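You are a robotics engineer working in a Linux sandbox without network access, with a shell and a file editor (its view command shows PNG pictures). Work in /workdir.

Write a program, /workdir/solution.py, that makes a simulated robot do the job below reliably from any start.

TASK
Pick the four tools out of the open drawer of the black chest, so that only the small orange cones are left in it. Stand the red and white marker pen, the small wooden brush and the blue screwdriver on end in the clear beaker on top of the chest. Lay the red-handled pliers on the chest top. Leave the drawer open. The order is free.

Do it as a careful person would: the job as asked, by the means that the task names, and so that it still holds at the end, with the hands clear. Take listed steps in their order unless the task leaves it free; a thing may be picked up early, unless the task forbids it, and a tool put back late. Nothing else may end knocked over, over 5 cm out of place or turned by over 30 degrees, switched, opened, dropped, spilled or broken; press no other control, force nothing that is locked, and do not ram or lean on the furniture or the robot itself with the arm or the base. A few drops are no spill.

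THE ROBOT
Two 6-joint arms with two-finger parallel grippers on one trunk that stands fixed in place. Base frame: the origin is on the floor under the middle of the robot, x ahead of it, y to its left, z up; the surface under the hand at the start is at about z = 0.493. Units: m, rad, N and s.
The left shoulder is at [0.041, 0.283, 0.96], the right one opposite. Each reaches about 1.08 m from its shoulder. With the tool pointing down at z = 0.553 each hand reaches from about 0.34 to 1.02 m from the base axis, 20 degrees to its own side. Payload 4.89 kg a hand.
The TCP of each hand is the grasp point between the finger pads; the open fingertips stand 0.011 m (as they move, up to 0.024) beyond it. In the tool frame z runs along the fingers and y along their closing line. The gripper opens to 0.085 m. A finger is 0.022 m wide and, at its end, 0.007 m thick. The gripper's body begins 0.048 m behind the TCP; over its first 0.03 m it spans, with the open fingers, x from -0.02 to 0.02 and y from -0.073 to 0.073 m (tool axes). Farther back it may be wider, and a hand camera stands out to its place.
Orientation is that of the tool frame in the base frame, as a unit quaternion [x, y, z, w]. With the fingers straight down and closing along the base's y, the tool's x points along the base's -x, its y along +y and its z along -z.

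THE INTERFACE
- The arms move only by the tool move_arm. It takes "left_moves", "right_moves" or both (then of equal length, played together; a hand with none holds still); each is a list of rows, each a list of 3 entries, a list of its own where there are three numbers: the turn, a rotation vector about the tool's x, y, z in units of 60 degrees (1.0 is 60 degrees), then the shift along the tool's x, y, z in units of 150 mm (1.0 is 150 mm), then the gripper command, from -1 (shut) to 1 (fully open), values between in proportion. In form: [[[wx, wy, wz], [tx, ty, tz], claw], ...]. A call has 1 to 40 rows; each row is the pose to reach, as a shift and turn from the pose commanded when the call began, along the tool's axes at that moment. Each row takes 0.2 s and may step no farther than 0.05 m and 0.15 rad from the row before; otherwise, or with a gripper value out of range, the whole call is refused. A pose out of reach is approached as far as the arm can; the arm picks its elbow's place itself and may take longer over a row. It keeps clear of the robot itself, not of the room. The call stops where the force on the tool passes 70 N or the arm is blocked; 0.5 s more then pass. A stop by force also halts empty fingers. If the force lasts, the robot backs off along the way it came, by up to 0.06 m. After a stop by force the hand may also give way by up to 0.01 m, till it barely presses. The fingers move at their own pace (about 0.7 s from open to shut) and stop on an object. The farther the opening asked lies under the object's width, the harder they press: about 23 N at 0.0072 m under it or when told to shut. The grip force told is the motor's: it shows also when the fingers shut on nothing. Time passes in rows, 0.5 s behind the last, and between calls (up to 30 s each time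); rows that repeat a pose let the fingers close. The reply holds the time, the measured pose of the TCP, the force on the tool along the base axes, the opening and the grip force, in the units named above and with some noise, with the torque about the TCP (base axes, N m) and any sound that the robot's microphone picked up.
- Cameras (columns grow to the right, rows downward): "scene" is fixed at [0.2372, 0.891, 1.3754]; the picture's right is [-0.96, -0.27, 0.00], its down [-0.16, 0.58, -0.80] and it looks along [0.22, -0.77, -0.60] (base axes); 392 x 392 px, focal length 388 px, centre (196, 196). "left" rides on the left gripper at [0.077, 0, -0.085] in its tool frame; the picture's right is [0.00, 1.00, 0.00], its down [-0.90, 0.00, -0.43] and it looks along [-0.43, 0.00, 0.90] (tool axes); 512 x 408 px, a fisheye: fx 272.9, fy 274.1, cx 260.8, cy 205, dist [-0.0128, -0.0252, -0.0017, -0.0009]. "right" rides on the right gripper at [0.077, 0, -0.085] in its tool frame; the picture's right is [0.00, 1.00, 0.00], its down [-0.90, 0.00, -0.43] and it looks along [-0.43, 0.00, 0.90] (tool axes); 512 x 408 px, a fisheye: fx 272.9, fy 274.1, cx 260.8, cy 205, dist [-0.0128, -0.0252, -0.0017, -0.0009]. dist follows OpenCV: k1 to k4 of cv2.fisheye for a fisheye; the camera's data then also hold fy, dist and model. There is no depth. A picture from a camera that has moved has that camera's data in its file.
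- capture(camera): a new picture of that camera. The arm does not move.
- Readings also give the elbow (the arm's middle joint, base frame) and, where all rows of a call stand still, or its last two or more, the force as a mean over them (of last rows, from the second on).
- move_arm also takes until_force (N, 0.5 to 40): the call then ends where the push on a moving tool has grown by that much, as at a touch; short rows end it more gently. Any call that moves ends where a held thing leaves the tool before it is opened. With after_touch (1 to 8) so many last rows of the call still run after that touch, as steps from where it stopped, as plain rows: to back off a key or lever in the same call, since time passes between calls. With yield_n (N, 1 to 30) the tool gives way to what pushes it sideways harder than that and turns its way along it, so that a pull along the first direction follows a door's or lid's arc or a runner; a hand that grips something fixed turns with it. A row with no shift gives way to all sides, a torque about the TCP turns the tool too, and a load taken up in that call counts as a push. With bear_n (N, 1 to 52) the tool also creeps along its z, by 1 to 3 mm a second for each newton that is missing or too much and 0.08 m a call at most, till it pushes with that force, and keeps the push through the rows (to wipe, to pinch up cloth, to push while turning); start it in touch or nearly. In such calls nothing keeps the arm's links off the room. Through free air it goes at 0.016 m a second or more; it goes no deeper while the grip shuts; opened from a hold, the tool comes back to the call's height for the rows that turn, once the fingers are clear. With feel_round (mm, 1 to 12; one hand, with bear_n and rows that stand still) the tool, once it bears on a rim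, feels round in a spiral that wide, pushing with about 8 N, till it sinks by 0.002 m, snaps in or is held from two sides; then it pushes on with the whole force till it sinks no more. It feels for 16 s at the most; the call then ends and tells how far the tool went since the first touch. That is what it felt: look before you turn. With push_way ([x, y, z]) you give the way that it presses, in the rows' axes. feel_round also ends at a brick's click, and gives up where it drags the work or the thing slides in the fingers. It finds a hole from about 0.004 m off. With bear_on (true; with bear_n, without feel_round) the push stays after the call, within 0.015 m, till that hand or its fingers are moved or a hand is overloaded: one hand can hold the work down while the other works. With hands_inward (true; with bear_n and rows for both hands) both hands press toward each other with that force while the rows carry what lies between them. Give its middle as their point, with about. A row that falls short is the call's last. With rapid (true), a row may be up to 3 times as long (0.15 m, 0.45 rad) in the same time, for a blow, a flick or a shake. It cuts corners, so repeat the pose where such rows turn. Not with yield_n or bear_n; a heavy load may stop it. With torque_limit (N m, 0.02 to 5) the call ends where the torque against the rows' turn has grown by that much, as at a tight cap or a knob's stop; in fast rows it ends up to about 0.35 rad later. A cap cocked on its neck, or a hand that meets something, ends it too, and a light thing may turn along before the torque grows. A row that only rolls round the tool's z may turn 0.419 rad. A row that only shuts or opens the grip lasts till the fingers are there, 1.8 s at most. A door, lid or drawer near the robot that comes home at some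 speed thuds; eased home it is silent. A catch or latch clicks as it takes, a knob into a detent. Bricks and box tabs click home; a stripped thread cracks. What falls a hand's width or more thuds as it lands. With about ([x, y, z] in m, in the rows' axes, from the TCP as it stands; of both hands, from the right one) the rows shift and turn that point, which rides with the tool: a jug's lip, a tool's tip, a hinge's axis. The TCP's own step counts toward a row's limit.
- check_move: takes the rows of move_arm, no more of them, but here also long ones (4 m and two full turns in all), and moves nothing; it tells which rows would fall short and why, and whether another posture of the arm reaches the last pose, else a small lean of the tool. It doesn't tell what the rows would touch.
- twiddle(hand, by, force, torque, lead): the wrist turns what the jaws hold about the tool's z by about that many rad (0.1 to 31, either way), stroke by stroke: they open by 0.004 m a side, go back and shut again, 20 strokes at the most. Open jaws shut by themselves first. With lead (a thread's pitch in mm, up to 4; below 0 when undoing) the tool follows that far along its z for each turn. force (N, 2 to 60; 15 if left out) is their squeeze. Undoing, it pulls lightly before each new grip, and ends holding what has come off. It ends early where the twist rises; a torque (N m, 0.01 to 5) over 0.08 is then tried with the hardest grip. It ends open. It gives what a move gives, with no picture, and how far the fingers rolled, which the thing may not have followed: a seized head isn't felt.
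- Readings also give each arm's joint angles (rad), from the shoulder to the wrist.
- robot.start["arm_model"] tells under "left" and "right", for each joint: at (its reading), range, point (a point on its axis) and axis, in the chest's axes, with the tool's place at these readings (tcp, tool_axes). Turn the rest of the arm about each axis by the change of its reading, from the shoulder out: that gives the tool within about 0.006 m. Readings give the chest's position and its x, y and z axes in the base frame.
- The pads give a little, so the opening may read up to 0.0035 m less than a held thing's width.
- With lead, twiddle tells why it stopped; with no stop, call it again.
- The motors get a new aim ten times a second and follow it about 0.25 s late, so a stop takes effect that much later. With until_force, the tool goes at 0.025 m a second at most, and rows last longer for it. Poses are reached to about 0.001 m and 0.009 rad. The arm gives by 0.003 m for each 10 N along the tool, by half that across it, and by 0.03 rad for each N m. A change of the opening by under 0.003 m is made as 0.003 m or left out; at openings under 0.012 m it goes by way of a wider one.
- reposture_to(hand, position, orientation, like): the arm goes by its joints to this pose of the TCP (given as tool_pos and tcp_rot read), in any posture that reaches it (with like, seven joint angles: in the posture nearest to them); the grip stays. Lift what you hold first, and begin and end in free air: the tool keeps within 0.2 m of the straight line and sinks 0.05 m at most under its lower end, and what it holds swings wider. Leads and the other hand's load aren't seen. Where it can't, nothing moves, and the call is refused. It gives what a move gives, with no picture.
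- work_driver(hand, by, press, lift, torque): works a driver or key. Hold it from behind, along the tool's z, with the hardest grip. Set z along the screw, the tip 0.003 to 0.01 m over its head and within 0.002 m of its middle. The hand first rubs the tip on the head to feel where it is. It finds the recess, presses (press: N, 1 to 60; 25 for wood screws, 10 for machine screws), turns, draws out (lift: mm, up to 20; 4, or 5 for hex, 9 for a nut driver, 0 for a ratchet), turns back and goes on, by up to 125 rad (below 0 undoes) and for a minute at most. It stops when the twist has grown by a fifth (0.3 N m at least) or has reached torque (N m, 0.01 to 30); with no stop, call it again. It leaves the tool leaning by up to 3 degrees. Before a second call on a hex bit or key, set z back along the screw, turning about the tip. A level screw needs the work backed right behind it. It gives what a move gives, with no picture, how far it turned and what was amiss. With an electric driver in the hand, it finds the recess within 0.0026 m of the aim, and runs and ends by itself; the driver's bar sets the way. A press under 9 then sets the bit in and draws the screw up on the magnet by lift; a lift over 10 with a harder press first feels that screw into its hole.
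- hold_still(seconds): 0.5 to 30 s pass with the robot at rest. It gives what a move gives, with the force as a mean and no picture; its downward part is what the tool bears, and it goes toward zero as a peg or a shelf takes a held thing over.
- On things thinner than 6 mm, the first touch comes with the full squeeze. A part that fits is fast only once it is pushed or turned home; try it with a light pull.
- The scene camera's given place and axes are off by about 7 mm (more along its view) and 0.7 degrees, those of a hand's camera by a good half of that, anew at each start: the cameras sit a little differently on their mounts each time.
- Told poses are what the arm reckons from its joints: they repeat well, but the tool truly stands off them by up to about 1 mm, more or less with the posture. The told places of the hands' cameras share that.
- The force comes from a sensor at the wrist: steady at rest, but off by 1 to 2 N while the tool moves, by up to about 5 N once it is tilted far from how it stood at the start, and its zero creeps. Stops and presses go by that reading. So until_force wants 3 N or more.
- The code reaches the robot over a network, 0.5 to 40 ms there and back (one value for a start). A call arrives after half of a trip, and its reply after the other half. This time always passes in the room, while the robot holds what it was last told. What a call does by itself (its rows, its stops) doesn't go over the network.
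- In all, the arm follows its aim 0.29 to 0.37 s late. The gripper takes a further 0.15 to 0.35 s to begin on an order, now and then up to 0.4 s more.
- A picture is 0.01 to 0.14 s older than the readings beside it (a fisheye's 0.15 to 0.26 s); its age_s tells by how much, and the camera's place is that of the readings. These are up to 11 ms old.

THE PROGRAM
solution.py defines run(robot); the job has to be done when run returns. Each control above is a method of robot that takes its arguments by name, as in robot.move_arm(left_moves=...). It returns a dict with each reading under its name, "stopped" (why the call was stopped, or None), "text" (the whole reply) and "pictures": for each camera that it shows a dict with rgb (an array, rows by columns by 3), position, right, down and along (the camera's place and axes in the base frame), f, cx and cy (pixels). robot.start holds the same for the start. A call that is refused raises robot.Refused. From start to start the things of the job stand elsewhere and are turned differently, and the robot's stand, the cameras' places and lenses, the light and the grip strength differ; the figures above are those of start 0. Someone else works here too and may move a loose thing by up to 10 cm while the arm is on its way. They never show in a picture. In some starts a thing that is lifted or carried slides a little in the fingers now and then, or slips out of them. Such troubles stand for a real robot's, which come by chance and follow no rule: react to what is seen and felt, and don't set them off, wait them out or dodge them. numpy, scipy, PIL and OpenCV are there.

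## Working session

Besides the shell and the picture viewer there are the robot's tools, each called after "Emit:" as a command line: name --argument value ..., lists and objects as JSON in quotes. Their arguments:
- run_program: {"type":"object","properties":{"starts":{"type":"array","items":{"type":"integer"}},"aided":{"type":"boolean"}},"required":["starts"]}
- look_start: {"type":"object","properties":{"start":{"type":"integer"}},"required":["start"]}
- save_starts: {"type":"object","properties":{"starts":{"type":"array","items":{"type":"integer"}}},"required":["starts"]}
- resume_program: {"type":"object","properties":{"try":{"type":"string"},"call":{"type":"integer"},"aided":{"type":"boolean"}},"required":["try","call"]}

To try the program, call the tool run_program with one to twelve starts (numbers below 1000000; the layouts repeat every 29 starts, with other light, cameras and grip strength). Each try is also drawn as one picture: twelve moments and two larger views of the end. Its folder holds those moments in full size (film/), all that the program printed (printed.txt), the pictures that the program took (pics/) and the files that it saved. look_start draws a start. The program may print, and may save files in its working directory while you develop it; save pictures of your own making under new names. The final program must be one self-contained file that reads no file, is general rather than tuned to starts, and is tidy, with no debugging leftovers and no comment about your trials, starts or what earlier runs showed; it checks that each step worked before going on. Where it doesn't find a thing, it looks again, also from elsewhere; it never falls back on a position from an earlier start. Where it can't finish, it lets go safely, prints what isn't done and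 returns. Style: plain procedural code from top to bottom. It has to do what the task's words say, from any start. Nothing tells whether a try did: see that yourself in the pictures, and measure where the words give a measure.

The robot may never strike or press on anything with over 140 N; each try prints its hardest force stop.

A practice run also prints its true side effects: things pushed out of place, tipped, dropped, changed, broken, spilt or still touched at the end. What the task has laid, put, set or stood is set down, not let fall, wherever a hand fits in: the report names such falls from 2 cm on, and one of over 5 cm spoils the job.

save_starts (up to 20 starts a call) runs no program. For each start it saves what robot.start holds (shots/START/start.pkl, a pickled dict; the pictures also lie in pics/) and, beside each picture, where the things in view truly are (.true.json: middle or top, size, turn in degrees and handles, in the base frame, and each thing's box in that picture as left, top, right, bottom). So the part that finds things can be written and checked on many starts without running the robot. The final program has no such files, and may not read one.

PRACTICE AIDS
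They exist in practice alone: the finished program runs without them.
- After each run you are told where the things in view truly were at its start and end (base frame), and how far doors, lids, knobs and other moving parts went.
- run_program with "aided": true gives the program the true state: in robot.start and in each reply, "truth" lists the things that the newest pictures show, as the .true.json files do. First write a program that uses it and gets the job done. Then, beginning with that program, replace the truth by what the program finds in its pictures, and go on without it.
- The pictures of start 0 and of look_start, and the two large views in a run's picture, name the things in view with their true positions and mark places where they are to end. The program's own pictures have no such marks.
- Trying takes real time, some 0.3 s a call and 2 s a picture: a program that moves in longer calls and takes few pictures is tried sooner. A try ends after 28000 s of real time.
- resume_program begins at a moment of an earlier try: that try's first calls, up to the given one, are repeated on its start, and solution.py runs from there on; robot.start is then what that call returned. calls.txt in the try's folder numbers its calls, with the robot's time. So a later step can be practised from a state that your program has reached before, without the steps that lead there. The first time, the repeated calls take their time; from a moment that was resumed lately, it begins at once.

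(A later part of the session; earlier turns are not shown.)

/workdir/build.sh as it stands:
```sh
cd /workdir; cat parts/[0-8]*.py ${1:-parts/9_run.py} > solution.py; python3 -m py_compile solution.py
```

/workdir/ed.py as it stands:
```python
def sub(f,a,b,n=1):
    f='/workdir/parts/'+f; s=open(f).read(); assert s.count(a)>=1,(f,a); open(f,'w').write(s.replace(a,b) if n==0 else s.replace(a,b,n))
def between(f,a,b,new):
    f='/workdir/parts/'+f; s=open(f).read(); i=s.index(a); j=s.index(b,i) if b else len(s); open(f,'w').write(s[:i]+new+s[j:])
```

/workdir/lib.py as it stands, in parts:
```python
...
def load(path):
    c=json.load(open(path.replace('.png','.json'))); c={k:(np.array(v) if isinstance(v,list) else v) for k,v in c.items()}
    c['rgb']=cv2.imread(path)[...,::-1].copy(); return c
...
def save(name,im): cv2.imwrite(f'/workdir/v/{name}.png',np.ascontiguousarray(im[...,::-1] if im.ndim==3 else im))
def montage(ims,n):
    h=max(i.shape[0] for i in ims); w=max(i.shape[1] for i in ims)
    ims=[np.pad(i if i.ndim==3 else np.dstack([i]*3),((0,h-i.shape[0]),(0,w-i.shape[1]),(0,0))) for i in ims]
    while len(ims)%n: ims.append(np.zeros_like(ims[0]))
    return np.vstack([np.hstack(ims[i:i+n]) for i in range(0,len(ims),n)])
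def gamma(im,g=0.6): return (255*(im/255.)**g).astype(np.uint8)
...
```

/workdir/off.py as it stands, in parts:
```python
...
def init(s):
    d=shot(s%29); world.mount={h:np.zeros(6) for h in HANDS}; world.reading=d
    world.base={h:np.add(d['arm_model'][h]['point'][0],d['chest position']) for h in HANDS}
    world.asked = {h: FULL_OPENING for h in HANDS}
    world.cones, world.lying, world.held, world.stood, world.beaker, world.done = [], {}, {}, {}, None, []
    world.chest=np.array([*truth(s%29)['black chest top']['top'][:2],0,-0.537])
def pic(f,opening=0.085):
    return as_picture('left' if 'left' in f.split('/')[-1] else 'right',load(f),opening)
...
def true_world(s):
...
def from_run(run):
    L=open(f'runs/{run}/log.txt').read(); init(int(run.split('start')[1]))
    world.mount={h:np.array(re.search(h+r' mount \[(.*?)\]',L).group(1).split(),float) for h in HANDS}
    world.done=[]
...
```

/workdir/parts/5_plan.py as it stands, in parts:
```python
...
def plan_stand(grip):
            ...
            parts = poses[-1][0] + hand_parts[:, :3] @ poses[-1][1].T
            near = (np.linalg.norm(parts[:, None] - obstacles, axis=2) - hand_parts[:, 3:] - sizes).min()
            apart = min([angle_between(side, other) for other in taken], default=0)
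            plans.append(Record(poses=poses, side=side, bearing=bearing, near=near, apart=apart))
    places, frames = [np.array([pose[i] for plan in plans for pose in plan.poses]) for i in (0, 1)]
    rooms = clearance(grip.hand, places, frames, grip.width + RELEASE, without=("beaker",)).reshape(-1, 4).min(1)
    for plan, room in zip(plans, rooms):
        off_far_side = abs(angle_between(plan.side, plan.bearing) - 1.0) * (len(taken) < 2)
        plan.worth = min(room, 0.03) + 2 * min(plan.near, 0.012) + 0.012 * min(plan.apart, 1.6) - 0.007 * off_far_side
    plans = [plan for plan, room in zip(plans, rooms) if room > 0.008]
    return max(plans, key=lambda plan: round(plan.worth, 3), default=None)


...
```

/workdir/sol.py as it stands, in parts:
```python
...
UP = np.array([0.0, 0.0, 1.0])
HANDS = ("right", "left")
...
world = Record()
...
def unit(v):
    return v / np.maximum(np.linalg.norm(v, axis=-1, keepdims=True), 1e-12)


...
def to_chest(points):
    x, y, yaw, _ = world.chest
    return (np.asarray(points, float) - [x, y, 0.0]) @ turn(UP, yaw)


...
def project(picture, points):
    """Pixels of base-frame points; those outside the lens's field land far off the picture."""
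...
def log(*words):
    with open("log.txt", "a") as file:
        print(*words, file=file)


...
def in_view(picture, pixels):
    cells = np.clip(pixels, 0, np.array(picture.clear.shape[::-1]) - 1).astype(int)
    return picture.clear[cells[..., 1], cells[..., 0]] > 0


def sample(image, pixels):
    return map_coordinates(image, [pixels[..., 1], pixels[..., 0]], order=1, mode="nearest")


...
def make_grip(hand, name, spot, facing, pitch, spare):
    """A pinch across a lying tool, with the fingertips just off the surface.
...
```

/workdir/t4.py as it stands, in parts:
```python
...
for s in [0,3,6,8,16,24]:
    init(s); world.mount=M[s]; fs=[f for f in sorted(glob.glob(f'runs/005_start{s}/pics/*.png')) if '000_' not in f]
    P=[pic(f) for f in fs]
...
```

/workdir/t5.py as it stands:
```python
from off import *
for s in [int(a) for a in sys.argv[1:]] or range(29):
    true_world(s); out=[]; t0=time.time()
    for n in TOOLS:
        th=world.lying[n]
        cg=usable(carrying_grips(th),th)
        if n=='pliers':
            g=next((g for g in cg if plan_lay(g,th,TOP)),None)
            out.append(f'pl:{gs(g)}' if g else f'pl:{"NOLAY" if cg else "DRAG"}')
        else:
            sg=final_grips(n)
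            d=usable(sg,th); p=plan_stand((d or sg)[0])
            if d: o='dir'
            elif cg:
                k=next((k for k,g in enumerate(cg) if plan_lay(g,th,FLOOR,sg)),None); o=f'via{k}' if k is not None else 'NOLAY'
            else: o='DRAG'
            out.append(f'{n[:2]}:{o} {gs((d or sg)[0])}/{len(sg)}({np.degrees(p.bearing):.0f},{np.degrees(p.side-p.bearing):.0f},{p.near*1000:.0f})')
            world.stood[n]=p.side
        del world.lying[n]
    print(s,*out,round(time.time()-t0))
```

```bash
cd /workdir && python3 - <<'E'
from ed import *
sub('5_plan.py','plan.worth = min(room, 0.03) + 2 * min(plan.near, 0.012) + 0.012 * min(plan.apart, 1.6) - 0.007 * off_far_side','plan.worth = min(room, 0.02) + 2 * min(plan.near, 0.01) + 0.012 * min(plan.apart, 1.6) - 0.01 * off_far_side\n        plan.room = room')
E
sed -i 's/{p.near\*1000:.0f})/{p.near*1000:.0f},{p.room*1000:.0f})/' t5.py; python3 t5.py 0 2 5 17 27 19 1 14 23; python3 - <<'E'
from off import *
for s in range(29):
    true_world(s); print(s,world.chest[:2].round(2),to_chest(world.beaker)[:2].round(2),end=' | ')
E
```

```text
0 pl:r-30 ma:dir r25/5(-39,60,14,29) sc:via0 r45/5(-54,240,11,25) br:via0 r45/5(-54,150,12,53) 22
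2 pl:l45 ma:via0 r45/3(-4,90,12,8) sc:via0 r45/3(-19,240,11,21) br:dir r25/3(-4,150,6,22) 11
5 pl:DRAG ma:dir l45/6(-22,60,13,69) sc:via0 r45/6(11,300,11,76) br:dir r45/6(26,120,13,102) 7
17 pl:DRAG ma:dir r25/6(36,60,14,16) sc:via0 r45/6(-9,300,11,18) br:via0 r45/6(21,180,12,41) 17
27 pl:r0 ma:DRAG r35/4(9,90,12,9) sc:via0 r45/6(24,240,11,9) br:via0 r45/6(24,150,12,22) 15
19 pl:DRAG ma:via0 r45/3(-38,60,13,36) sc:via0 r45/3(-53,300,11,19) br:via0 r45/3(7,120,13,34) 13
1 pl:r45 ma:via0 r45/3(18,60,13,56) sc:via0 r45/3(18,300,11,23) br:dir r35/3(18,150,11,53) 18
14 pl:DRAG ma:via0 r45/3(-26,60,13,30) sc:via0 r45/3(-26,300,11,24) br:via0 r45/3(4,120,13,40) 16
23 pl:DRAG ma:DRAG r45/3(5,60,13,39) sc:via0 r45/3(-10,300,11,23) br:via0 r45/3(5,150,12,41) 15
0 [0.86 0.26] [-0.04 -0.59] | 1 [1.06 0.26] [-0.01 -0.36] | 2 [1.06 0.26] [ 0.   -0.48] | 3 [1.06 0.26] [-0.12 -0.59] | 4 [1.06 0.26] [-0.13 -0.38] | 5 [1.06 0.2 ] [-0.07 -0.16] | 6 [1.06 0.26] [-0.07 -0.19] | 7 [1.  0.3] [-0.07 -0.21] | 8 [1.06 0.2 ] [-0.17 -0.5 ] | 9 [1.06 0.26] [-0.14 -0.44] | 10 [1.06 0.2 ] [-0.04 -0.4 ] | 11 [1.06 0.26] [-0.14 -0.15] | 12 [0.86 0.26] [ 0.06 -0.36] | 13 [1.06 0.26] [-0.08 -0.31] | 14 [1.06 0.2 ] [-0.07 -0.56] | 15 [1.06 0.26] [-0.06 -0.29] | 16 [1.06 0.3 ] [-0.11 -0.37] | 17 [0.86 0.16] [ 0.   -0.27] | 18 [0.86 0.16] [ 0.03 -0.45] | 19 [1.   0.26] [-0.06 -0.56] | 20 [1.06 0.26] [-0.16 -0.5 ] | 21 [1.06 0.3 ] [-0.1  -0.42] | 22 [1.06 0.26] [-0.05 -0.54] | 23 [1.06 0.2 ] [-0.14 -0.55] | 24 [1.1 0.3] [-0.17 -0.54] | 25 [1.06 0.26] [-0.17 -0.55] | 26 [1.  0.2] [-0.   -0.45] | 27 [1.   0.26] [ 0.01 -0.25] | 28 [1.   0.26] [-0.15 -0.5 ] | 
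```

```bash
cd /workdir && ./build.sh && python3 -c "import solution"
```

```text
(no output)
```

Emit:
run_program --starts '[37,31,56,52]' --aided true

```text
start 37: the program ran to its end; ended at 1338 s after 495 calls; force stops 0; side effects: none; picture: runs/010_start37/film.png
truly, at the start (base frame, m): precision screwdriver middle [0.618, -0.235, 0.5], turned -90.0 degrees; lab beaker middle [0.884, -0.3, 0.867], turned 20.0 degrees; dusting brush middle [0.608, 0.285, 0.498], turned 154.0 degrees; marker pen middle [0.545, 0.113, 0.502], turned -91.0 degrees; pliers middle [0.774, 0.071, 0.501], turned -114.0 degrees; black chest top top [1.055, 0.205, 0.82], turned -90.0 degrees
truly, at the end (base frame, m): precision screwdriver middle [0.901, -0.284, 0.895], turned -80.0 degrees; lab beaker middle [0.884, -0.3, 0.867], turned 20.0 degrees; dusting brush middle [0.666, -0.323, 0.498], turned -89.0 degrees; marker pen middle [0.573, 0.112, 0.502], turned -90.0 degrees; pliers middle [0.889, 0.051, 0.828], turned -97.0 degrees; black chest top top [1.055, 0.205, 0.82], turned -90.0 degrees
truly, parts that move: screwdriver swivel top turns from 0 (shut) to 360 (open) degrees: 0 at the start, 0 to 0 on the way, -0 at the end; top black chest drawer slides from 0 (shut) to 343 (open) mm: 0 at the start, 0 to 0 on the way, 0 at the end; second black chest drawer slides from 0 (shut) to 343 (open) mm: 340 at the start, 340 to 340 on the way, 340 at the end; third black chest drawer slides from 0 (shut) to 343 (open) mm: 0 at the start, 0 to 0 on the way, 0 at the end
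the marker is not to be seen
the brush cannot be brought to the beaker
the right hand stopped on its way: stopped in row 27 (right hand): the held thing left the tool; the commanded pose is now the measured one
the brush is not to be seen
the marker is not to be seen
the brush is not to be seen
not done: the marker
not done: the brush

start 31: the program ran to its end; ended at 1102 s after 467 calls; force stops 0; side effects: none; picture: runs/010_start31/film.png
truly, at the start (base frame, m): precision screwdriver middle [0.619, -0.185, 0.5], turned -90.0 degrees; lab beaker middle [1.059, -0.23, 0.867], turned 83.0 degrees; dusting brush middle [0.674, 0.365, 0.498], turned -120.0 degrees; marker pen middle [0.612, 0.159, 0.502], turned 156.0 degrees; pliers middle [0.758, 0.065, 0.501], turned 96.0 degrees; black chest top top [1.055, 0.255, 0.82], turned -90.0 degrees
truly, at the end (base frame, m): precision screwdriver middle [0.769, 0.231, 0.5], turned 16.0 degrees; lab beaker middle [1.059, -0.23, 0.867], turned 83.0 degrees; dusting brush middle [0.713, 0.223, 0.498], turned -75.0 degrees; marker pen middle [0.807, 0.347, 0.502], turned -60.0 degrees; pliers middle [0.918, 0.062, 0.828], turned 91.0 degrees; black chest top top [1.055, 0.255, 0.82], turned -90.0 degrees
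truly, parts that move: top black chest drawer slides from 0 (shut) to 343 (open) mm: 0 at the start, 0 to 0 on the way, 0 at the end; second black chest drawer slides from 0 (shut) to 343 (open) mm: 340 at the start, 340 to 340 on the way, 340 at the end; screwdriver swivel top turns from 0 (shut) to 360 (open) degrees: 0 at the start, 0 to 0.1 on the way, 0.1 at the end; white cupboard door turns from 0 (shut) to 108 (open) degrees: 0 at the start, 0 to 0 on the way, 0 at the end; third black chest drawer slides from 0 (shut) to 343 (open) mm: 0 at the start, 0 to 0 on the way, 0 at the end
the marker cannot be brought to the beaker
the beaker is not to be seen
the beaker is not to be seen
the beaker is not to be seen
the beaker is not to be seen
the beaker is not to be seen
the beaker is not to be seen
not done: the marker
not done: the screwdriver
not done: the brush

start 56: the program ran to its end; ended at 859 s after 302 calls; force stops 0; side effects: none; picture: runs/010_start56/film.png
truly, at the start (base frame, m): precision screwdriver middle [0.568, -0.185, 0.5], turned -90.0 degrees; lab beaker middle [1.017, 0.006, 0.867], turned 160.0 degrees; dusting brush middle [0.705, 0.192, 0.498], turned -11.0 degrees; marker pen middle [0.524, 0.196, 0.502], turned -101.0 degrees; pliers middle [0.731, -0.128, 0.501], turned 8.0 degrees; black chest top top [1.005, 0.255, 0.82], turned -90.0 degrees
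truly, at the end (base frame, m): precision screwdriver middle [0.992, 0.011, 0.897], turned -96.0 degrees; lab beaker middle [1.017, 0.006, 0.867], turned 161.0 degrees; dusting brush middle [1.009, -0.013, 0.889], turned -129.0 degrees; marker pen middle [1.012, 0.027, 0.891], turned -63.0 degrees; pliers middle [0.91, -0.189, 0.828], turned 45.0 degrees; black chest top top [1.005, 0.255, 0.82], turned -90.0 degrees
truly, parts that move: top black chest drawer slides from 0 (shut) to 343 (open) mm: 0 at the start, 0 to 0 on the way, 0 at the end; second black chest drawer slides from 0 (shut) to 343 (open) mm: 340 at the start, 339.8 to 340 on the way, 339.8 at the end; screwdriver swivel top turns from 0 (shut) to 360 (open) degrees: 0 at the start, 0 to 0.2 on the way, 0.2 at the end
the pliers slipped out of the fingers
the pliers slipped out of the fingers
the marker lies otherwise than planned
the screwdriver lies otherwise than planned
the screwdriver slipped out of the fingers
the screwdriver slipped out of the fingers

start 52: the program ran to its end; ended at 1060 s after 369 calls; force stops 1, the hardest at 83 N; side effects: none; picture: runs/010_start52/film.png
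truly, at the start (base frame, m): precision screwdriver middle [0.618, -0.235, 0.5], turned -90.0 degrees; lab beaker middle [0.911, -0.347, 0.867], turned -140.0 degrees; dusting brush middle [0.744, 0.109, 0.498], turned 110.0 degrees; marker pen middle [0.602, 0.115, 0.502], turned 91.0 degrees; pliers middle [0.786, -0.126, 0.501], turned 90.0 degrees; black chest top top [1.055, 0.205, 0.82], turned -90.0 degrees
truly, at the end (base frame, m): precision screwdriver middle [0.918, -0.369, 0.896], turned -71.0 degrees; lab beaker middle [0.911, -0.347, 0.867], turned -140.0 degrees; dusting brush middle [0.913, -0.326, 0.889], turned 95.0 degrees; marker pen middle [0.895, -0.339, 0.892], turned -26.0 degrees; pliers middle [0.959, -0.125, 0.828], turned 45.0 degrees; black chest top top [1.055, 0.205, 0.82], turned -90.0 degrees
truly, parts that move: screwdriver swivel top turns from 0 (shut) to 360 (open) degrees: 0 at the start, -0.2 to 0.4 on the way, 0.4 at the end; top black chest drawer slides from 0 (shut) to 343 (open) mm: 0 at the start, 0 to 0 on the way, 0 at the end; second black chest drawer slides from 0 (shut) to 343 (open) mm: 340 at the start, 339.7 to 342 on the way, 341.9 at the end; third black chest drawer slides from 0 (shut) to 343 (open) mm: 0 at the start, 0 to 0 on the way, 0 at the end; white cupboard door turns from 0 (shut) to 108 (open) degrees: 0 at the start, 0 to 0 on the way, 0 at the end
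the marker slipped out of the fingers
the marker cannot be brought to the beaker
the right hand stopped on its way: stopped in row 28 (right hand): the held thing left the tool; the commanded pose is now the measured one
the right hand stopped on its way: stopped in row 1 (right hand): the held thing left the tool; the commanded pose is now the measured one
the screwdriver slipped out of the fingers
the right hand stopped on its way: stopped in row 29 (right hand): the held thing left the tool; the commanded pose is now the measured one
```

```bash
cd /workdir && cat > lg.sh <<'E'
#!/bin/bash
# compact log: drop plain moves
grep -v -E '^    (left|right) [0-9]+ .* None$' runs/$1*/log.txt | grep -v -E 'stopped in row [0-9]+ \(? ?$' | grep -v -E '^    (lifted|over)' | grep -v -E '^    snap (left|right) [0-9.]+ *$' | sed -e 's/; the commanded pose is now the measured one//' -e 's/screwdriver/scr/g' -e 's/\(\.[0-9]\{4\}\)[0-9]*/\1/g' | cut -c1-${2:-170}
E
chmod +x lg.sh; ./lg.sh 010_start37 | head -n 120
```

```text
beaker [ 0.8913 -0.3064  0.914 ] 0.45 0.14
  rim [ 0.8923 -0.3024  0.914 ] 0.64 0.23
    see pliers:0.92/1.00/0.91/0.01@[0.7883 0.0662],246 brush:0.90/1.00/0.73/0.00@[0.6135 0.2778],155 scr:0.88/1.00/0.93/0.00@[ 0.6248 -0.2384],180 marker:0.79/1.00/0.85/0
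right mount [ 0.001  -0.0061 -0.0026  0.005   0.0031  0.0067] 0.1139 29 6
left mount [-0.0014 -0.0019  0.0009 -0.009   0.0015  0.0006] 0.1191 22 6
[ 1.0546   0.2074  0.0051 -0.5376]
    see pliers:0.92/1.00/0.91/0.01@[0.7807 0.0692],246 brush:0.90/1.00/0.73/0.00@[0.6058 0.2843],154 scr:0.88/1.00/0.93/0.00@[ 0.6152 -0.2346],180 marker:0.78/1.00/0.84/0
    see brush:0.90/1.00/0.98/0.00@[0.6071 0.2844],154 pliers:0.88/1.00/0.86/0.01@[0.7823 0.0686],247 marker:0.81/1.00/0.86/0.00@[0.547  0.1095],270 0 6
pick pliers right 30.0 0.005 -1 0.0691
    see pliers:0.90/1.00/1.00/0.01@[0.781 0.068],246 brush:0.89/1.00/0.61/0.00@[0.6061 0.2835],154 marker:0.74/1.00/0.66/0.00@[0.5412 0.1151],269 0 6
  early -0.0001
    snap right 0.0484 inhand along 0 y -8 across -1 tilt 1
    snap right 0.0484 inhand along -0 y -8 across -1 tilt 1
    right 21 {'until_force': 4} t 173 [0.9105 0.0484 0.8707] [0.4 0.2 0.7] 0.0236 stopped in row 16 (right hand): the held thing left the tool
  lay 0.0256
push marker right True -1 0.0031 to [0.559  0.1095 0.502 ] 269.6805
    see 0 6
    see 0 6
    see 0 6
    see 0 6
    see 0 6
    see 0 6
    see 0 6
    see 0 6
    see 0 6
    see 0 6
    see 0 6
    see 0 6
    see 0 6
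    see 0 6
    see 0 6
    see 0 6
    see 0 6
    see 0 6
    see 0 6
    see 0 6
    see 0 6
    see 0 6
TROUBLE the marker is not to be seen
pick scr left 0.0 -0.03 -1 0.0335
    see scr:0.90/1.00/0.87/0.00@[ 0.6144 -0.2354],180 6 6
  early -2.8250e-05
    snap left 0.0121 inhand along 4 y 0 across 0 tilt 91
    snap left 0.0121 inhand along 4 y -0 across 1 tilt 91
  lay -9.9978e-05
    see scr:0.91/1.00/0.87/0.00@[0.7133 0.2029],90 marker:0.78/1.00/0.75/0.00@[0.552  0.1133],269 0 6
pick scr right 45.0 -0.05 1.0 0.0345
    see brush:0.91/1.00/0.70/0.00@[0.6059 0.2842],154 scr:0.89/1.00/0.90/0.00@[0.7127 0.2025],90 marker:0.74/1.00/0.78/0.00@[0.551  0.1133],269 0 6
  early 0.0001
    snap right 0.0124 inhand along -4 y -0 across 1 tilt 90
    snap right 0.0124 inhand along -5 y -0 across 1 tilt 179
  rim [ 0.8863 -0.3005  0.914 ] 0.32 0.1
  plan [ 8. 68. 60.] 0.0108
    snap right 0.0124 inhand along -5 y -0 across 1 tilt 180
  rim [ 0.8823 -0.3005  0.914 ] 0.38 0.15
  stand -0.0002
  rim [ 0.8843 -0.3005  0.914 ] 0.23 0.02
pick brush right 0.0 0.005 -1 0.0295
    see brush:0.92/1.00/0.93/0.00@[0.6057 0.2845],154 marker:0.77/1.00/0.71/0.00@[0.5515 0.1081],269 0 6
  early 0.0001
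    snap right 0.0068 inhand along 2 y 0 across 0 tilt 1
    snap right 0.0068 inhand along 1 y -1 across -1 tilt 0
  lay 0.0025
    see brush:0.91/1.00/0.93/0.00@[0.6125 0.2621],301 0 6
pick brush right 45.0 0.054 -1.0 0.036
    see brush:0.93/1.00/0.89/0.00@[0.6117 0.2638],301 marker:0.76/1.00/0.85/0.00@[0.5526 0.1112],269 0 6
  early -6.1153e-05
    snap right 0.0139 inhand along 0 y 1 across 1 tilt 1
    snap right 0.0139 inhand along 0 y 1 across 0 tilt 90
  rim [ 0.8853 -0.3005  0.914 ] 0.18 0.12
    snap right 0.0139 inhand along 0 y -0 across 1 tilt 70
beaker [ 1.1028 -0.4123  0.914 ] 0.26 0.21
    snap right 0.0139 inhand along -0 y 0 across 1 tilt 70
beaker [ 0.8853 -0.3004  0.914 ] 0.36 0.21
    snap right 0.0139 inhand along -0 y 1 across 1 tilt 55
  rim [ 0.8833 -0.3004  0.914 ] 0.34 0.13
    snap right 0.0139 inhand along -0 y 1 across -0 tilt 89
  rim [ 0.8853 -0.3004  0.914 ] 0.15 0.12
    snap right 0.0139 inhand along -0 y 1 across 0 tilt 70
beaker [ 1.1088 -0.4113  0.914 ] 0.26 0.23
    snap right 0.0139 inhand along -0 y 0 across 1 tilt 70
beaker [ 0.8853 -0.3004  0.914 ] 0.36 0.18
    snap right 0.0139 inhand along -0 y 0 across 1 tilt 55
  rim [ 0.8833 -0.3004  0.914 ] 0.37 0.14
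    snap right 0.0139 inhand along 0 y 1 across -1 tilt 90
  rim [ 0.8823 -0.3014  0.914 ] 0.14 0.14
    snap right 0.0139 inhand along 1 y 0 across -0 tilt 71
beaker [ 1.1078 -0.4113  0.914 ] 0.25 0.21
    snap right 0.0139 inhand along 1 y -0 across -0 tilt 70
beaker [ 0.8843 -0.3014  0.914 ] 0.37 0.19
    snap right 0.0139 inhand along 0 y 0 across -1 tilt 55
  rim [ 0.8803 -0.3004  0.914 ] 0.35 0.15
TROUBLE the brush cannot be brought to the beaker
    right 40 {} t 739 [ 0.6761 -0.3131  0.8735] [ 0.3 -0.1  0.3] 0.0 stopped in row 27 (right hand): the held thing left the tool
TROUBLE the right hand stopped on its way: stopped in row 27 (right hand): the held thing left the tool
    see 0 6
    see 0 6
    see 0 6
    see 0 6
    see 0 6
    see 0 6
    see 0 6
    see 0 6
    see 0 6
    see 0 6
    see 0 6
    see 0 6
    see 0 6
    see 0 6
    see 0 6
    see 0 6
    see 0 6
    see 0 6
    see 0 6
    see 0 6
    see 0 6
    see 0 6
TROUBLE the brush is not to be seen
push marker right True -1 0.0038 to [0.5646 0.1113 0.502 ] 269.1262
    see 0 6
```

```bash
cd /workdir && ./lg.sh 010_start31 | grep -E 'rim|beaker|TROUB|pick|plan' | head -n 24; echo; for r in 56 52; do ./lg.sh 010_start$r | grep -E 'rim|beaker|TROUB|pick|plan|stand|inhand|stopped|push' | sed 's/    snap //; s/inhand//' | cut -c1-130 | awk '!/along -?[0-5] y -?[0189] across -?[012] /'; echo; done
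```

```text
beaker [ 1.0553 -0.2288  0.914 ] 0.2 0.13
  rim [ 1.0533 -0.2278  0.914 ] 0.4 0.06
pick pliers left 45.0 0.005 -1 0.0691
pick marker right 0.0 0.0 -1 0.038
pick marker right 35.0 -0.054 1.0 0.038
  rim [ 1.0593 -0.2268  0.914 ] 0.24 0.11
beaker [ 1.0573 -0.2267  0.914 ] 0.29 0.17
  rim [ 1.0593 -0.2247  0.914 ] 0.27 0.13
  rim [ 1.0603 -0.2267  0.914 ] 0.2 0.11
beaker [ 1.0573 -0.2267  0.914 ] 0.3 0.17
  rim [ 1.0613 -0.2247  0.914 ] 0.26 0.16
  rim [ 1.0613 -0.2267  0.914 ] 0.18 0.09
beaker [ 1.0543 -0.2278  0.914 ] 0.19 0.18
  rim [ 1.0553 -0.2258  0.914 ] 0.31 0.17
TROUBLE the marker cannot be brought to the beaker
pick marker right 35.0 -0.054 1.0 0.038
  rim [ 1.0603 -0.2267  0.914 ] 0.21 0.12
beaker [ 1.0563 -0.2267  0.914 ] 0.23 0.17
  rim [ 1.0553 -0.2258  0.914 ] 0.23 0.15
beaker [0.9302 0.0589 0.914 ] 0.15 0.13
  rim [0.917  0.0808 0.914 ] 0.11 0.1
beaker [0.9266 0.2089 0.914 ] 0.19 0.16
  rim [0.9663 0.2443 0.914 ] 0.08 0.06
beaker [ 1.0583 -0.2267  0.914 ] 0.24 0.13

beaker [1.0164 0.0079 0.914 ] 0.49 0.27
  rim [1.0194 0.0079 0.914 ] 0.5 0.15
pick pliers right 0.0 -0.015 -1 0.0729
    right 3 {} t 152 [ 0.7145 -0.1216  0.5261] [-0.4 -0.1  0.4] 0.0 stopped in row 3 (right hand): the held thing left the tool
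TROUBLE the pliers slipped out of the fingers
pick pliers right 0.0 -0.015 -1 0.0729
    right 8 {} t 201 [ 0.7149 -0.1213  0.5775] [-0.4  0.4 -0.2] 0.0 stopped in row 6 (right hand): the held thing left the tool
TROUBLE the pliers slipped out of the fingers
pick pliers right 0.0 -0.015 -1 0.0729
right 0.0531  along -1 y -7 across -1 tilt 1
push marker right False 0.0363 0.0047 to [0.581  0.1693 0.502 ] 235.0891
pick marker right 0.0 0.0 1 0.038
right 0.0165  along 4 y 2 across -2 tilt 1
pick marker right 0.0 0.04 1 0.0404
TROUBLE the marker lies otherwise than planned
pick marker right 35.0 -0.054 1.0 0.038
  rim [1.0164 0.0079 0.914 ] 0.42 0.21
  plan [ 9. 99. 90.] 0.0122
  rim [1.0154 0.0079 0.914 ] 0.49 0.09
  stand -0.0020
  rim [1.0144 0.0069 0.914 ] 0.39 0.25
pick scr right 0.0 -0.03 -1 0.0335
TROUBLE the scr lies otherwise than planned
pick scr left 0.0 -0.03 -1 0.0335
left 0.0116  along 6 y -0 across -1 tilt 91
pick scr right 45.0 -0.05 1.0 0.0345
    right 4 {} t 613 [ 0.6883 -0.1631  0.531 ] [ 0.7 -0.3  0.2] 0.0 stopped in row 4 (right hand): the held thing left the tool
TROUBLE the scr slipped out of the fingers
pick scr right 45.0 -0.05 1.0 0.0345
    right 8 {} t 657 [ 0.6765 -0.2034  0.5894] [1.  0.1 0.2] 0.0 stopped in row 8 (right hand): the held thing left the tool
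TROUBLE the scr slipped out of the fingers
pick brush right 0.0 -0.04 -1 0.0288
pick brush right 45.0 0.054 -1.0 0.036
right 0.0139  along -1 y -0 across -3 tilt 93
  rim [1.0154 0.0079 0.914 ] 0.43 0.11
  plan [  9. 249. 240.] 0.0129
right 0.0139  along -2 y -0 across -3 tilt 93
  rim [1.0154 0.0079 0.914 ] 0.46 0.19
  stand -0.0012
  rim [1.0134 0.0069 0.914 ] 0.39 0.13
pick scr right 35.0 -0.05 1.0 0.0345
right 0.0125  along -6 y 0 across 1 tilt 90
  rim [1.0154 0.0069 0.914 ] 0.32 0.13
  plan [ -6. 174. 180.] 0.0099
right 0.0125  along -6 y -0 across 0 tilt 180
  rim [1.0154 0.0089 0.914 ] 0.32 0.13
  stand -0.0030
  rim [1.0114 0.0079 0.914 ] 0.04 0.01

beaker [ 0.9053 -0.3456  0.914 ] 0.45 0.17
  rim [ 0.9063 -0.3436  0.914 ] 0.6 0.22
push pliers right False 0.0236 0.0074 to [ 0.7599 -0.1278  0.5015] 94.4626
push pliers right False -0.0196 0.0044 to [ 0.8474 -0.1121  0.5015] 71.7427
    right 8 {} t 186 [ 0.8115 -0.0159  0.5525] [-0.9 -0.5  2.1] 0.0 stopped in row 8 (right hand): the force on the tool passed it
push pliers right False 0.0317 0.0031 to [ 0.8128 -0.1002  0.5015] 42.6740
pick pliers right -30.0 -0.015 -1 0.0732
right 0.052  along 6 y -8 across -1 tilt 1
push marker right False 0.0381 0.0070 to [0.6656 0.1077 0.502 ] 70.2420
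pick marker right 25.0 -0.054 1.0 0.038
    right 8 {} t 368 [0.6197 0.0466 0.552 ] [-1.   0.1  0.3] 0.0 stopped in row 3 (right hand): the held thing left the tool
TROUBLE the marker slipped out of the fingers
pick marker right 25.0 -0.054 1.0 0.038
right 0.0168  along -1 y 2 across -4 tilt 53
right 0.0168  along 2 y 1 across -6 tilt 93
  rim [ 0.9183 -0.3446  0.914 ] 0.2 0.1
right 0.0168  along 2 y 0 across -6 tilt 76
beaker [ 0.9115 -0.3473  0.914 ] 0.38 0.19
right 0.0168  along 2 y 0 across -8 tilt 64
  rim [ 0.9085 -0.3483  0.914 ] 0.46 0.2
right 0.0168  along 2 y 0 across -10 tilt 95
  rim [ 0.9175 -0.3453  0.914 ] 0.19 0.12
right 0.0168  along 2 y 0 across -10 tilt 78
beaker [ 0.9125 -0.3483  0.914 ] 0.37 0.15
right 0.0168  along 2 y 0 across -11 tilt 65
  rim [ 0.9145 -0.3473  0.914 ] 0.47 0.21
right 0.0168  along 2 y 1 across -10 tilt 96
  rim [ 0.9135 -0.3433  0.914 ] 0.13 0.1
right 0.0168  along 2 y 0 across -11 tilt 78
beaker [ 0.9115 -0.3473  0.914 ] 0.33 0.2
right 0.0168  along 2 y -0 across -11 tilt 65
  rim [ 0.9085 -0.3503  0.914 ] 0.49 0.2
TROUBLE the marker cannot be brought to the beaker
    right 40 {} t 491 [ 0.7174 -0.3029  0.8824] [-0.2 -0.3 -0.4] 0.0 stopped in row 28 (right hand): the held thing left the tool
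TROUBLE the right hand stopped on its way: stopped in row 28 (right hand): the held thing left the tool
pick scr left 0.0 -0.03 -1 0.0335
left 0.0112  along 9 y -0 across -2 tilt 95
pick scr right 45.0 -0.05 1.0 0.0345
right 0.0  along -33 y -3 across -71 tilt 90
    right 40 {} t 611 [0.6685 0.1109 0.5912] [ 0.1 -0.4 -0.5] 0.0 stopped in row 1 (right hand): the held thing left the tool
TROUBLE the right hand stopped on its way: stopped in row 1 (right hand): the held thing left the tool
pick scr right 35.0 -0.05 1.0 0.0345
    right 8 {} t 662 [0.6864 0.0654 0.5766] [-0.2 -0.1 -0.1] 0.0 stopped in row 6 (right hand): the held thing left the tool
TROUBLE the scr slipped out of the fingers
pick scr right 35.0 -0.05 1.0 0.0345
  rim [ 0.9115 -0.3473  0.914 ] 0.49 0.22
  plan [-10. 290. 300.] 0.01
  rim [ 0.9105 -0.3483  0.914 ] 0.51 0.22
  stand 0.0005
  rim [ 0.9105 -0.3493  0.914 ] 0.28 0.21
pick brush right 0.0 0.034 1 0.034
    right 40 {} t 782 [0.6923 0.1596 0.6088] [-0.4 -0.2 -0.3] 0.0 stopped in row 29 (right hand): the held thing left the tool
TROUBLE the right hand stopped on its way: stopped in row 29 (right hand): the held thing left the tool
pick brush right 0.0 0.005 1 0.0295
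pick brush right 45.0 0.054 -1.0 0.036
  rim [ 0.9125 -0.3443  0.914 ] 0.35 0.11
  plan [ 5. 65. 60.] 0.0116
  rim [ 0.9095 -0.3483  0.914 ] 0.36 0.13
  stand 5.4437e-05
  rim [ 0.9105 -0.3483  0.914 ] 0.34 0.13
pick marker right -15.0 0.04 1 0.0404
right 0.018  along 11 y 1 across -1 tilt 56
right 0.018  along 9 y 1 across 5 tilt 60
pick marker right 45.0 -0.054 1.0 0.038
right 0.0168  along -3 y 2 across -1 tilt 55
  rim [ 0.9105 -0.3483  0.914 ] 0.27 0.12
  plan [  5. 155. 150.] 0.012
  rim [ 0.9105 -0.3473  0.914 ] 0.32 0.14
  stand -0.0007
  rim [ 0.9155 -0.3433  0.914 ] 0.18 0.06
```

```bash
cd /workdir && cat > pics.py <<'E'
import sys,glob,cv2,re,json,os
from lib import *
def snaps(run):
    """(file, head line, next line, json) for each snap in the log"""
    d=glob.glob(f'runs/{run}')[0]; fs=[f for f in sorted(glob.glob(d+'/pics/*.png'),key=lambda f:int(f.split('/')[-1].split('_')[0])) if '/000_' not in f]
    L=open(d+'/log.txt').read().split('\n'); idx=[i for i,l in enumerate(L) if l.startswith('    snap')]
    J=[json.loads(l) for l in open(d+'/snaps.jsonl')] if os.path.exists(d+'/snaps.jsonl') else [None]*len(fs)
    out=[]
    for f,i,j in zip(fs,idx,J):
        head=next((l for l in L[i::-1] if l and not l.startswith(' ')),'')
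        out.append((f,head,L[i+1],j))
    return out
def tile(f,label='',crop=(0,340,50,470)):
    im=gamma(load(f)['rgb'][crop[0]:crop[1],crop[2]:crop[3]],0.75).copy(); cv2.putText(im,f.split('/')[1][9:]+' '+f.split('/')[-1][:-4]+' '+label,(3,im.shape[0]-6),0,0.45,(255,255,0),1); return im
E
python3 - <<'E'
from pics import *
ims=[]
for r,ks in [('010_start37',[1,2,4,5]),('010_start31',[1,2,3,4]),('010_start56',[-3,-2,-1]),('010_start52',[-3])]:
    S=[s for s in snaps(r) if 'rim' in s[2]]
    for k in ks: ims.append(tile(S[k][0],S[k][2].split(']')[1],(0,230,90,430)))
save('m',montage(ims,4))
E
```

```text
(no output)
```

View /workdir/v/m.png

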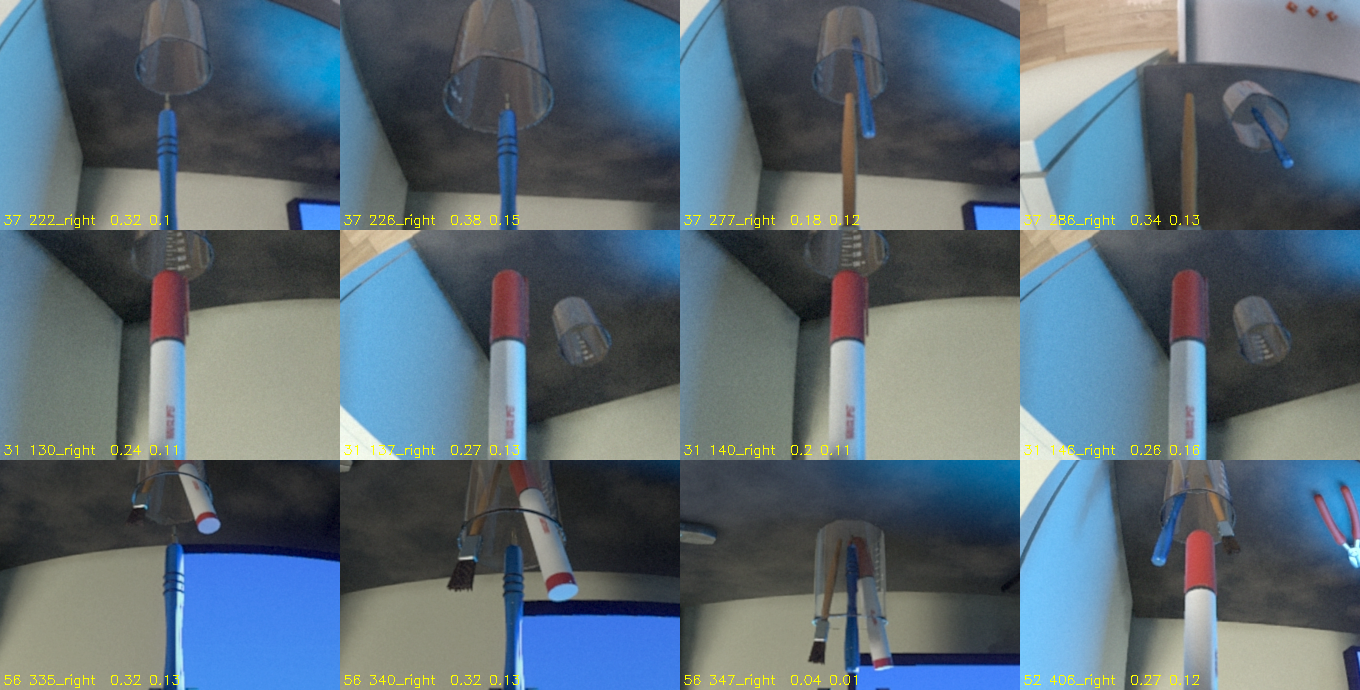

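```bash
cd /workdir && grep -n -A22 -m1 '^push pliers' runs/010_start52/log.txt | cut -c1-250; grep -n -B3 -A8 'force on the tool passed' runs/010_start52/log.txt | cut -c1-300; grep -m1 '^\[' runs/010_start52/log.txt; python3 - <<'E'
from pics import *
for s in snaps('010_start52'):
    if s[1].startswith('push pliers'): print(s[0][-14:],[(t['centre'],t['yaw'],t['size']) for t in s[3]['truth'] if t['name']=='pliers'])
E
```

```text
37:push pliers right False 0.02361807405948639 0.007402127256989479 to [ 0.7599 -0.1278  0.5015] 94.46267123233235
38-    left 27 {} t 125 [0.4635 0.4841 1.1609] [ 0.6 -0.1  0.4] 0.0853 None
39-    right 4 {} t 128 [ 0.4622 -0.4828  1.1606] [ 0.  -0.1 -0.5] 0.0 None
40-    right 25 {} t 134 [ 0.7926 -0.1322  0.6071] [-0.5 -0.7  0.7] 0.0 None
41-    right 30 {'until_force': 4} t 140 [ 0.8104 -0.121   0.534 ] [-0.6 -0.5  0.5] 0.0 stopped in row 28 
42-    right 8 {} t 142 [ 0.7901 -0.1325  0.6187] [ 0.2 -0.2  0.3] 0.0 None
43-    right 15 {} t 146 [ 0.7671 -0.1271  0.7385] [-0.5 -0.6  0. ] 0.0 None
44-    right 4 {} t 149 [ 0.7673 -0.1276  0.7382] [-0.5 -0.5  0.1] 0.0853 None
45-    snap right 0.0853 
46-    see brush:0.92/1.00/0.78/0.00@[0.7454 0.1124],110 pliers:0.90/1.00/0.88/0.23@[ 0.8421 -0.1109],82 3 6
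47-push pliers right False -0.019628849267959596 0.0044522020816802985 to [ 0.8474 -0.1121  0.5015] 71.7427218226356
48-    right 4 {} t 170 [ 0.7673 -0.1276  0.7382] [-0.6 -0.4  0. ] 0.0 None
49-    right 21 {} t 175 [ 0.7923 -0.0032  0.5955] [-0.4 -0.5  1.2] 0.0 None
50-    right 29 {'until_force': 4} t 182 [ 0.8253 -0.021   0.52  ] [-0.8  0.5  1.9] 0.0 None
51-    right 4 {'until_force': 12} t 183 [ 0.8493 -0.0244  0.5201] [-1.8  0.2  3.6] 0.0 None
52-    right 1 {} t 184 [ 0.8464 -0.0238  0.5191] [-0.8 -0.6  0.9] 0.0 None
53-    right 8 {} t 186 [ 0.8115 -0.0159  0.5525] [-0.9 -0.5  2.1] 0.0 stopped in row 8 (right hand): the force on the tool passed its limit at 83 N (the readings are from after the stop); the commanded pose is now the measured one
54-    right 15 {} t 190 [ 0.7604 -0.1133  0.7845] [-0.8 -0.4  0.4] 0.0 None
55-    right 4 {} t 193 [ 0.7608 -0.1134  0.784 ] [-0.2 -0.6  0.3] 0.0853 None
56-    snap right 0.0853 
57-    see pliers:0.93/1.00/0.89/0.05@[ 0.832  -0.1147],60 brush:0.89/1.00/0.81/0.00@[0.7454 0.1127],110 1 6
58-push pliers right False 0.03172354257106781 0.0031623911321163175 to [ 0.8128 -0.1002  0.5015] 42.67407788037946
59-    right 4 {} t 208 [ 0.7608 -0.1133  0.784 ] [-0.5 -0.6  0.8] 0.0 None
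50-    right 29 {'until_force': 4} t 182 [ 0.8253 -0.021   0.52  ] [-0.8  0.5  1.9] 0.0 None
51-    right 4 {'until_force': 12} t 183 [ 0.8493 -0.0244  0.5201] [-1.8  0.2  3.6] 0.0 None
52-    right 1 {} t 184 [ 0.8464 -0.0238  0.5191] [-0.8 -0.6  0.9] 0.0 None
53:    right 8 {} t 186 [ 0.8115 -0.0159  0.5525] [-0.9 -0.5  2.1] 0.0 stopped in row 8 (right hand): the force on the tool passed its limit at 83 N (the readings are from after the stop); the commanded pose is now the measured one
54-    right 15 {} t 190 [ 0.7604 -0.1133  0.7845] [-0.8 -0.4  0.4] 0.0 None
55-    right 4 {} t 193 [ 0.7608 -0.1134  0.784 ] [-0.2 -0.6  0.3] 0.0853 None
56-    snap right 0.0853 
57-    see pliers:0.93/1.00/0.89/0.05@[ 0.832  -0.1147],60 brush:0.89/1.00/0.81/0.00@[0.7454 0.1127],110 1 6
58-push pliers right False 0.03172354257106781 0.0031623911321163175 to [ 0.8128 -0.1002  0.5015] 42.67407788037946
59-    right 4 {} t 208 [ 0.7608 -0.1133  0.784 ] [-0.5 -0.6  0.8] 0.0 None
60-    right 12 {} t 212 [ 0.8053 -0.1646  0.5991] [-0.9 -0.5  1.4] 0.0 None
61-    right 29 {'until_force': 4} t 218 [ 0.8443 -0.1635  0.5218] [-0.9 -0.4  1.1] 0.0 None
[ 1.05668758e+00  2.04647705e-01 -2.81623407e-04 -5.36847458e-01]
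/067_right.png [([0.858, -0.114, 0.501], 96.0, [0.173, 0.04, 0.016])]
/081_right.png [([0.84, -0.119, 0.501], 63.0, [0.173, 0.04, 0.016])]
/093_right.png [([0.82, -0.111, 0.501], 41.0, [0.173, 0.04, 0.016])]
```

```bash
cd /workdir && cat >> off.py <<'E'
from pics import snaps,tile
def snap_pic(run,s):
    f,_,_,j=s; world.held={}
    if j['grip']:
        n,sp,fa,pi=j['grip']; world.held={j['hand']:make_grip(j['hand'],n,sp,fa,pi,0.022)}
    world.chest=np.array(j['chest']); world.stood=j['stood']
    return pic(f,j['opening'])
def tru(s,name):
    return next((t for t in s[3]['truth'] or [] if name in t['name']),None)
E
cat > b1.py <<'E'
from off import *
import pickle
D=[]
for run in sys.argv[1:]:
    from_run(run); S=snaps(run); M=dict(world.mount); k=0
    for i,s in enumerate(S):
        if ('rim' in s[2] or s[2].startswith('beaker')) and tru(s,'beaker'):
            k+=1
            if '31' in run and k>22: break
            world.mount={h:np.zeros(6) for h in HANDS} if i<2 else M
            p=snap_pic(run,s); D.append((run[-2:]+' '+s[0].split('/')[-1][:3]+(' ov' if s[2].startswith('beaker') else ''),p,world.chest.copy(),np.array(tru(s,'beaker')['centre'])))
pickle.dump(D,open('beak.pkl','wb')); print(len(D))
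E
python3 b1.py 010_start37 010_start31 010_start56 010_start52
cat > b2.py <<'E'
from off import *
import pickle
D=pickle.load(open('beak.pkl','rb')); init(0)
# radial profile of the side edges, by height
zs=np.linspace(0.826,0.91,8); rs=np.arange(0.026,0.043,0.001); acc=np.zeros((3,8,len(rs))); n=np.zeros((8,1))
for tag,p,ch,c in D:
    if 'ov' in tag: continue
    L=np.log(p.rgb.astype(np.float32)+20); d=unit((c-p.position)*[1,1,0]); nn=np.cross(UP,d); dist=np.linalg.norm((c-p.position)[:2])
    for sg in(-1,1):
        a=np.arcsin(min(0.034/dist,0.9)); w=sg*nn*np.cos(a)-d*np.sin(a)
        P=c*[1,1,0]+zs[:,None,None]*UP+rs[None,:,None]*w; px=project(p,P); ok=in_view(p,px).all(1)[:,None]
        for k in range(3):
            v=sample(L[...,k],px); acc[k]+=np.clip(v-v[:,-3:].mean(1,keepdims=True),-.5,.5)*ok
        n+=ok
np.set_printoptions(linewidth=200); print(rs*1000); print((acc[0]/n*100).round().astype(int)); print((acc[2]/n*100).round().astype(int)[::3])
E
python3 b2.py
```

```text
70
[26. 27. 28. 29. 30. 31. 32. 33. 34. 35. 36. 37. 38. 39. 40. 41. 42.]
[[42 41 40 38 36 31 25 17 10  5  3  1  0  0  0  0  0]
 [41 42 40 38 35 30 24 17  9  5  2  0  0  0  0  0  0]
 [38 41 39 36 32 28 25 18  9  5  2 -1 -1  0  0  0  0]
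 [36 37 38 36 33 31 28 20 11  7  3  0  0  0  0  0  0]
 [35 36 37 35 34 33 28 20 13  7  4  1  0  0  0  0  0]
 [32 32 31 30 29 28 24 18 11  6  4  1  0  0  0  0  0]
 [23 22 21 18 17 14 10  7  5  6  5  1 -1  0  0  0  0]
 [21 20 17 15 14 12 10 10  9  7  5  2  1  0  0  0  0]]
[[31 32 32 31 30 28 23 17 10  6  3  2  1  1  0  0  0]
 [31 33 34 34 35 34 31 23 15 10  6  2  1  0  0  0  0]
 [23 24 25 25 24 21 17 15 13 12 10  6  2  1  0  0  0]]
```

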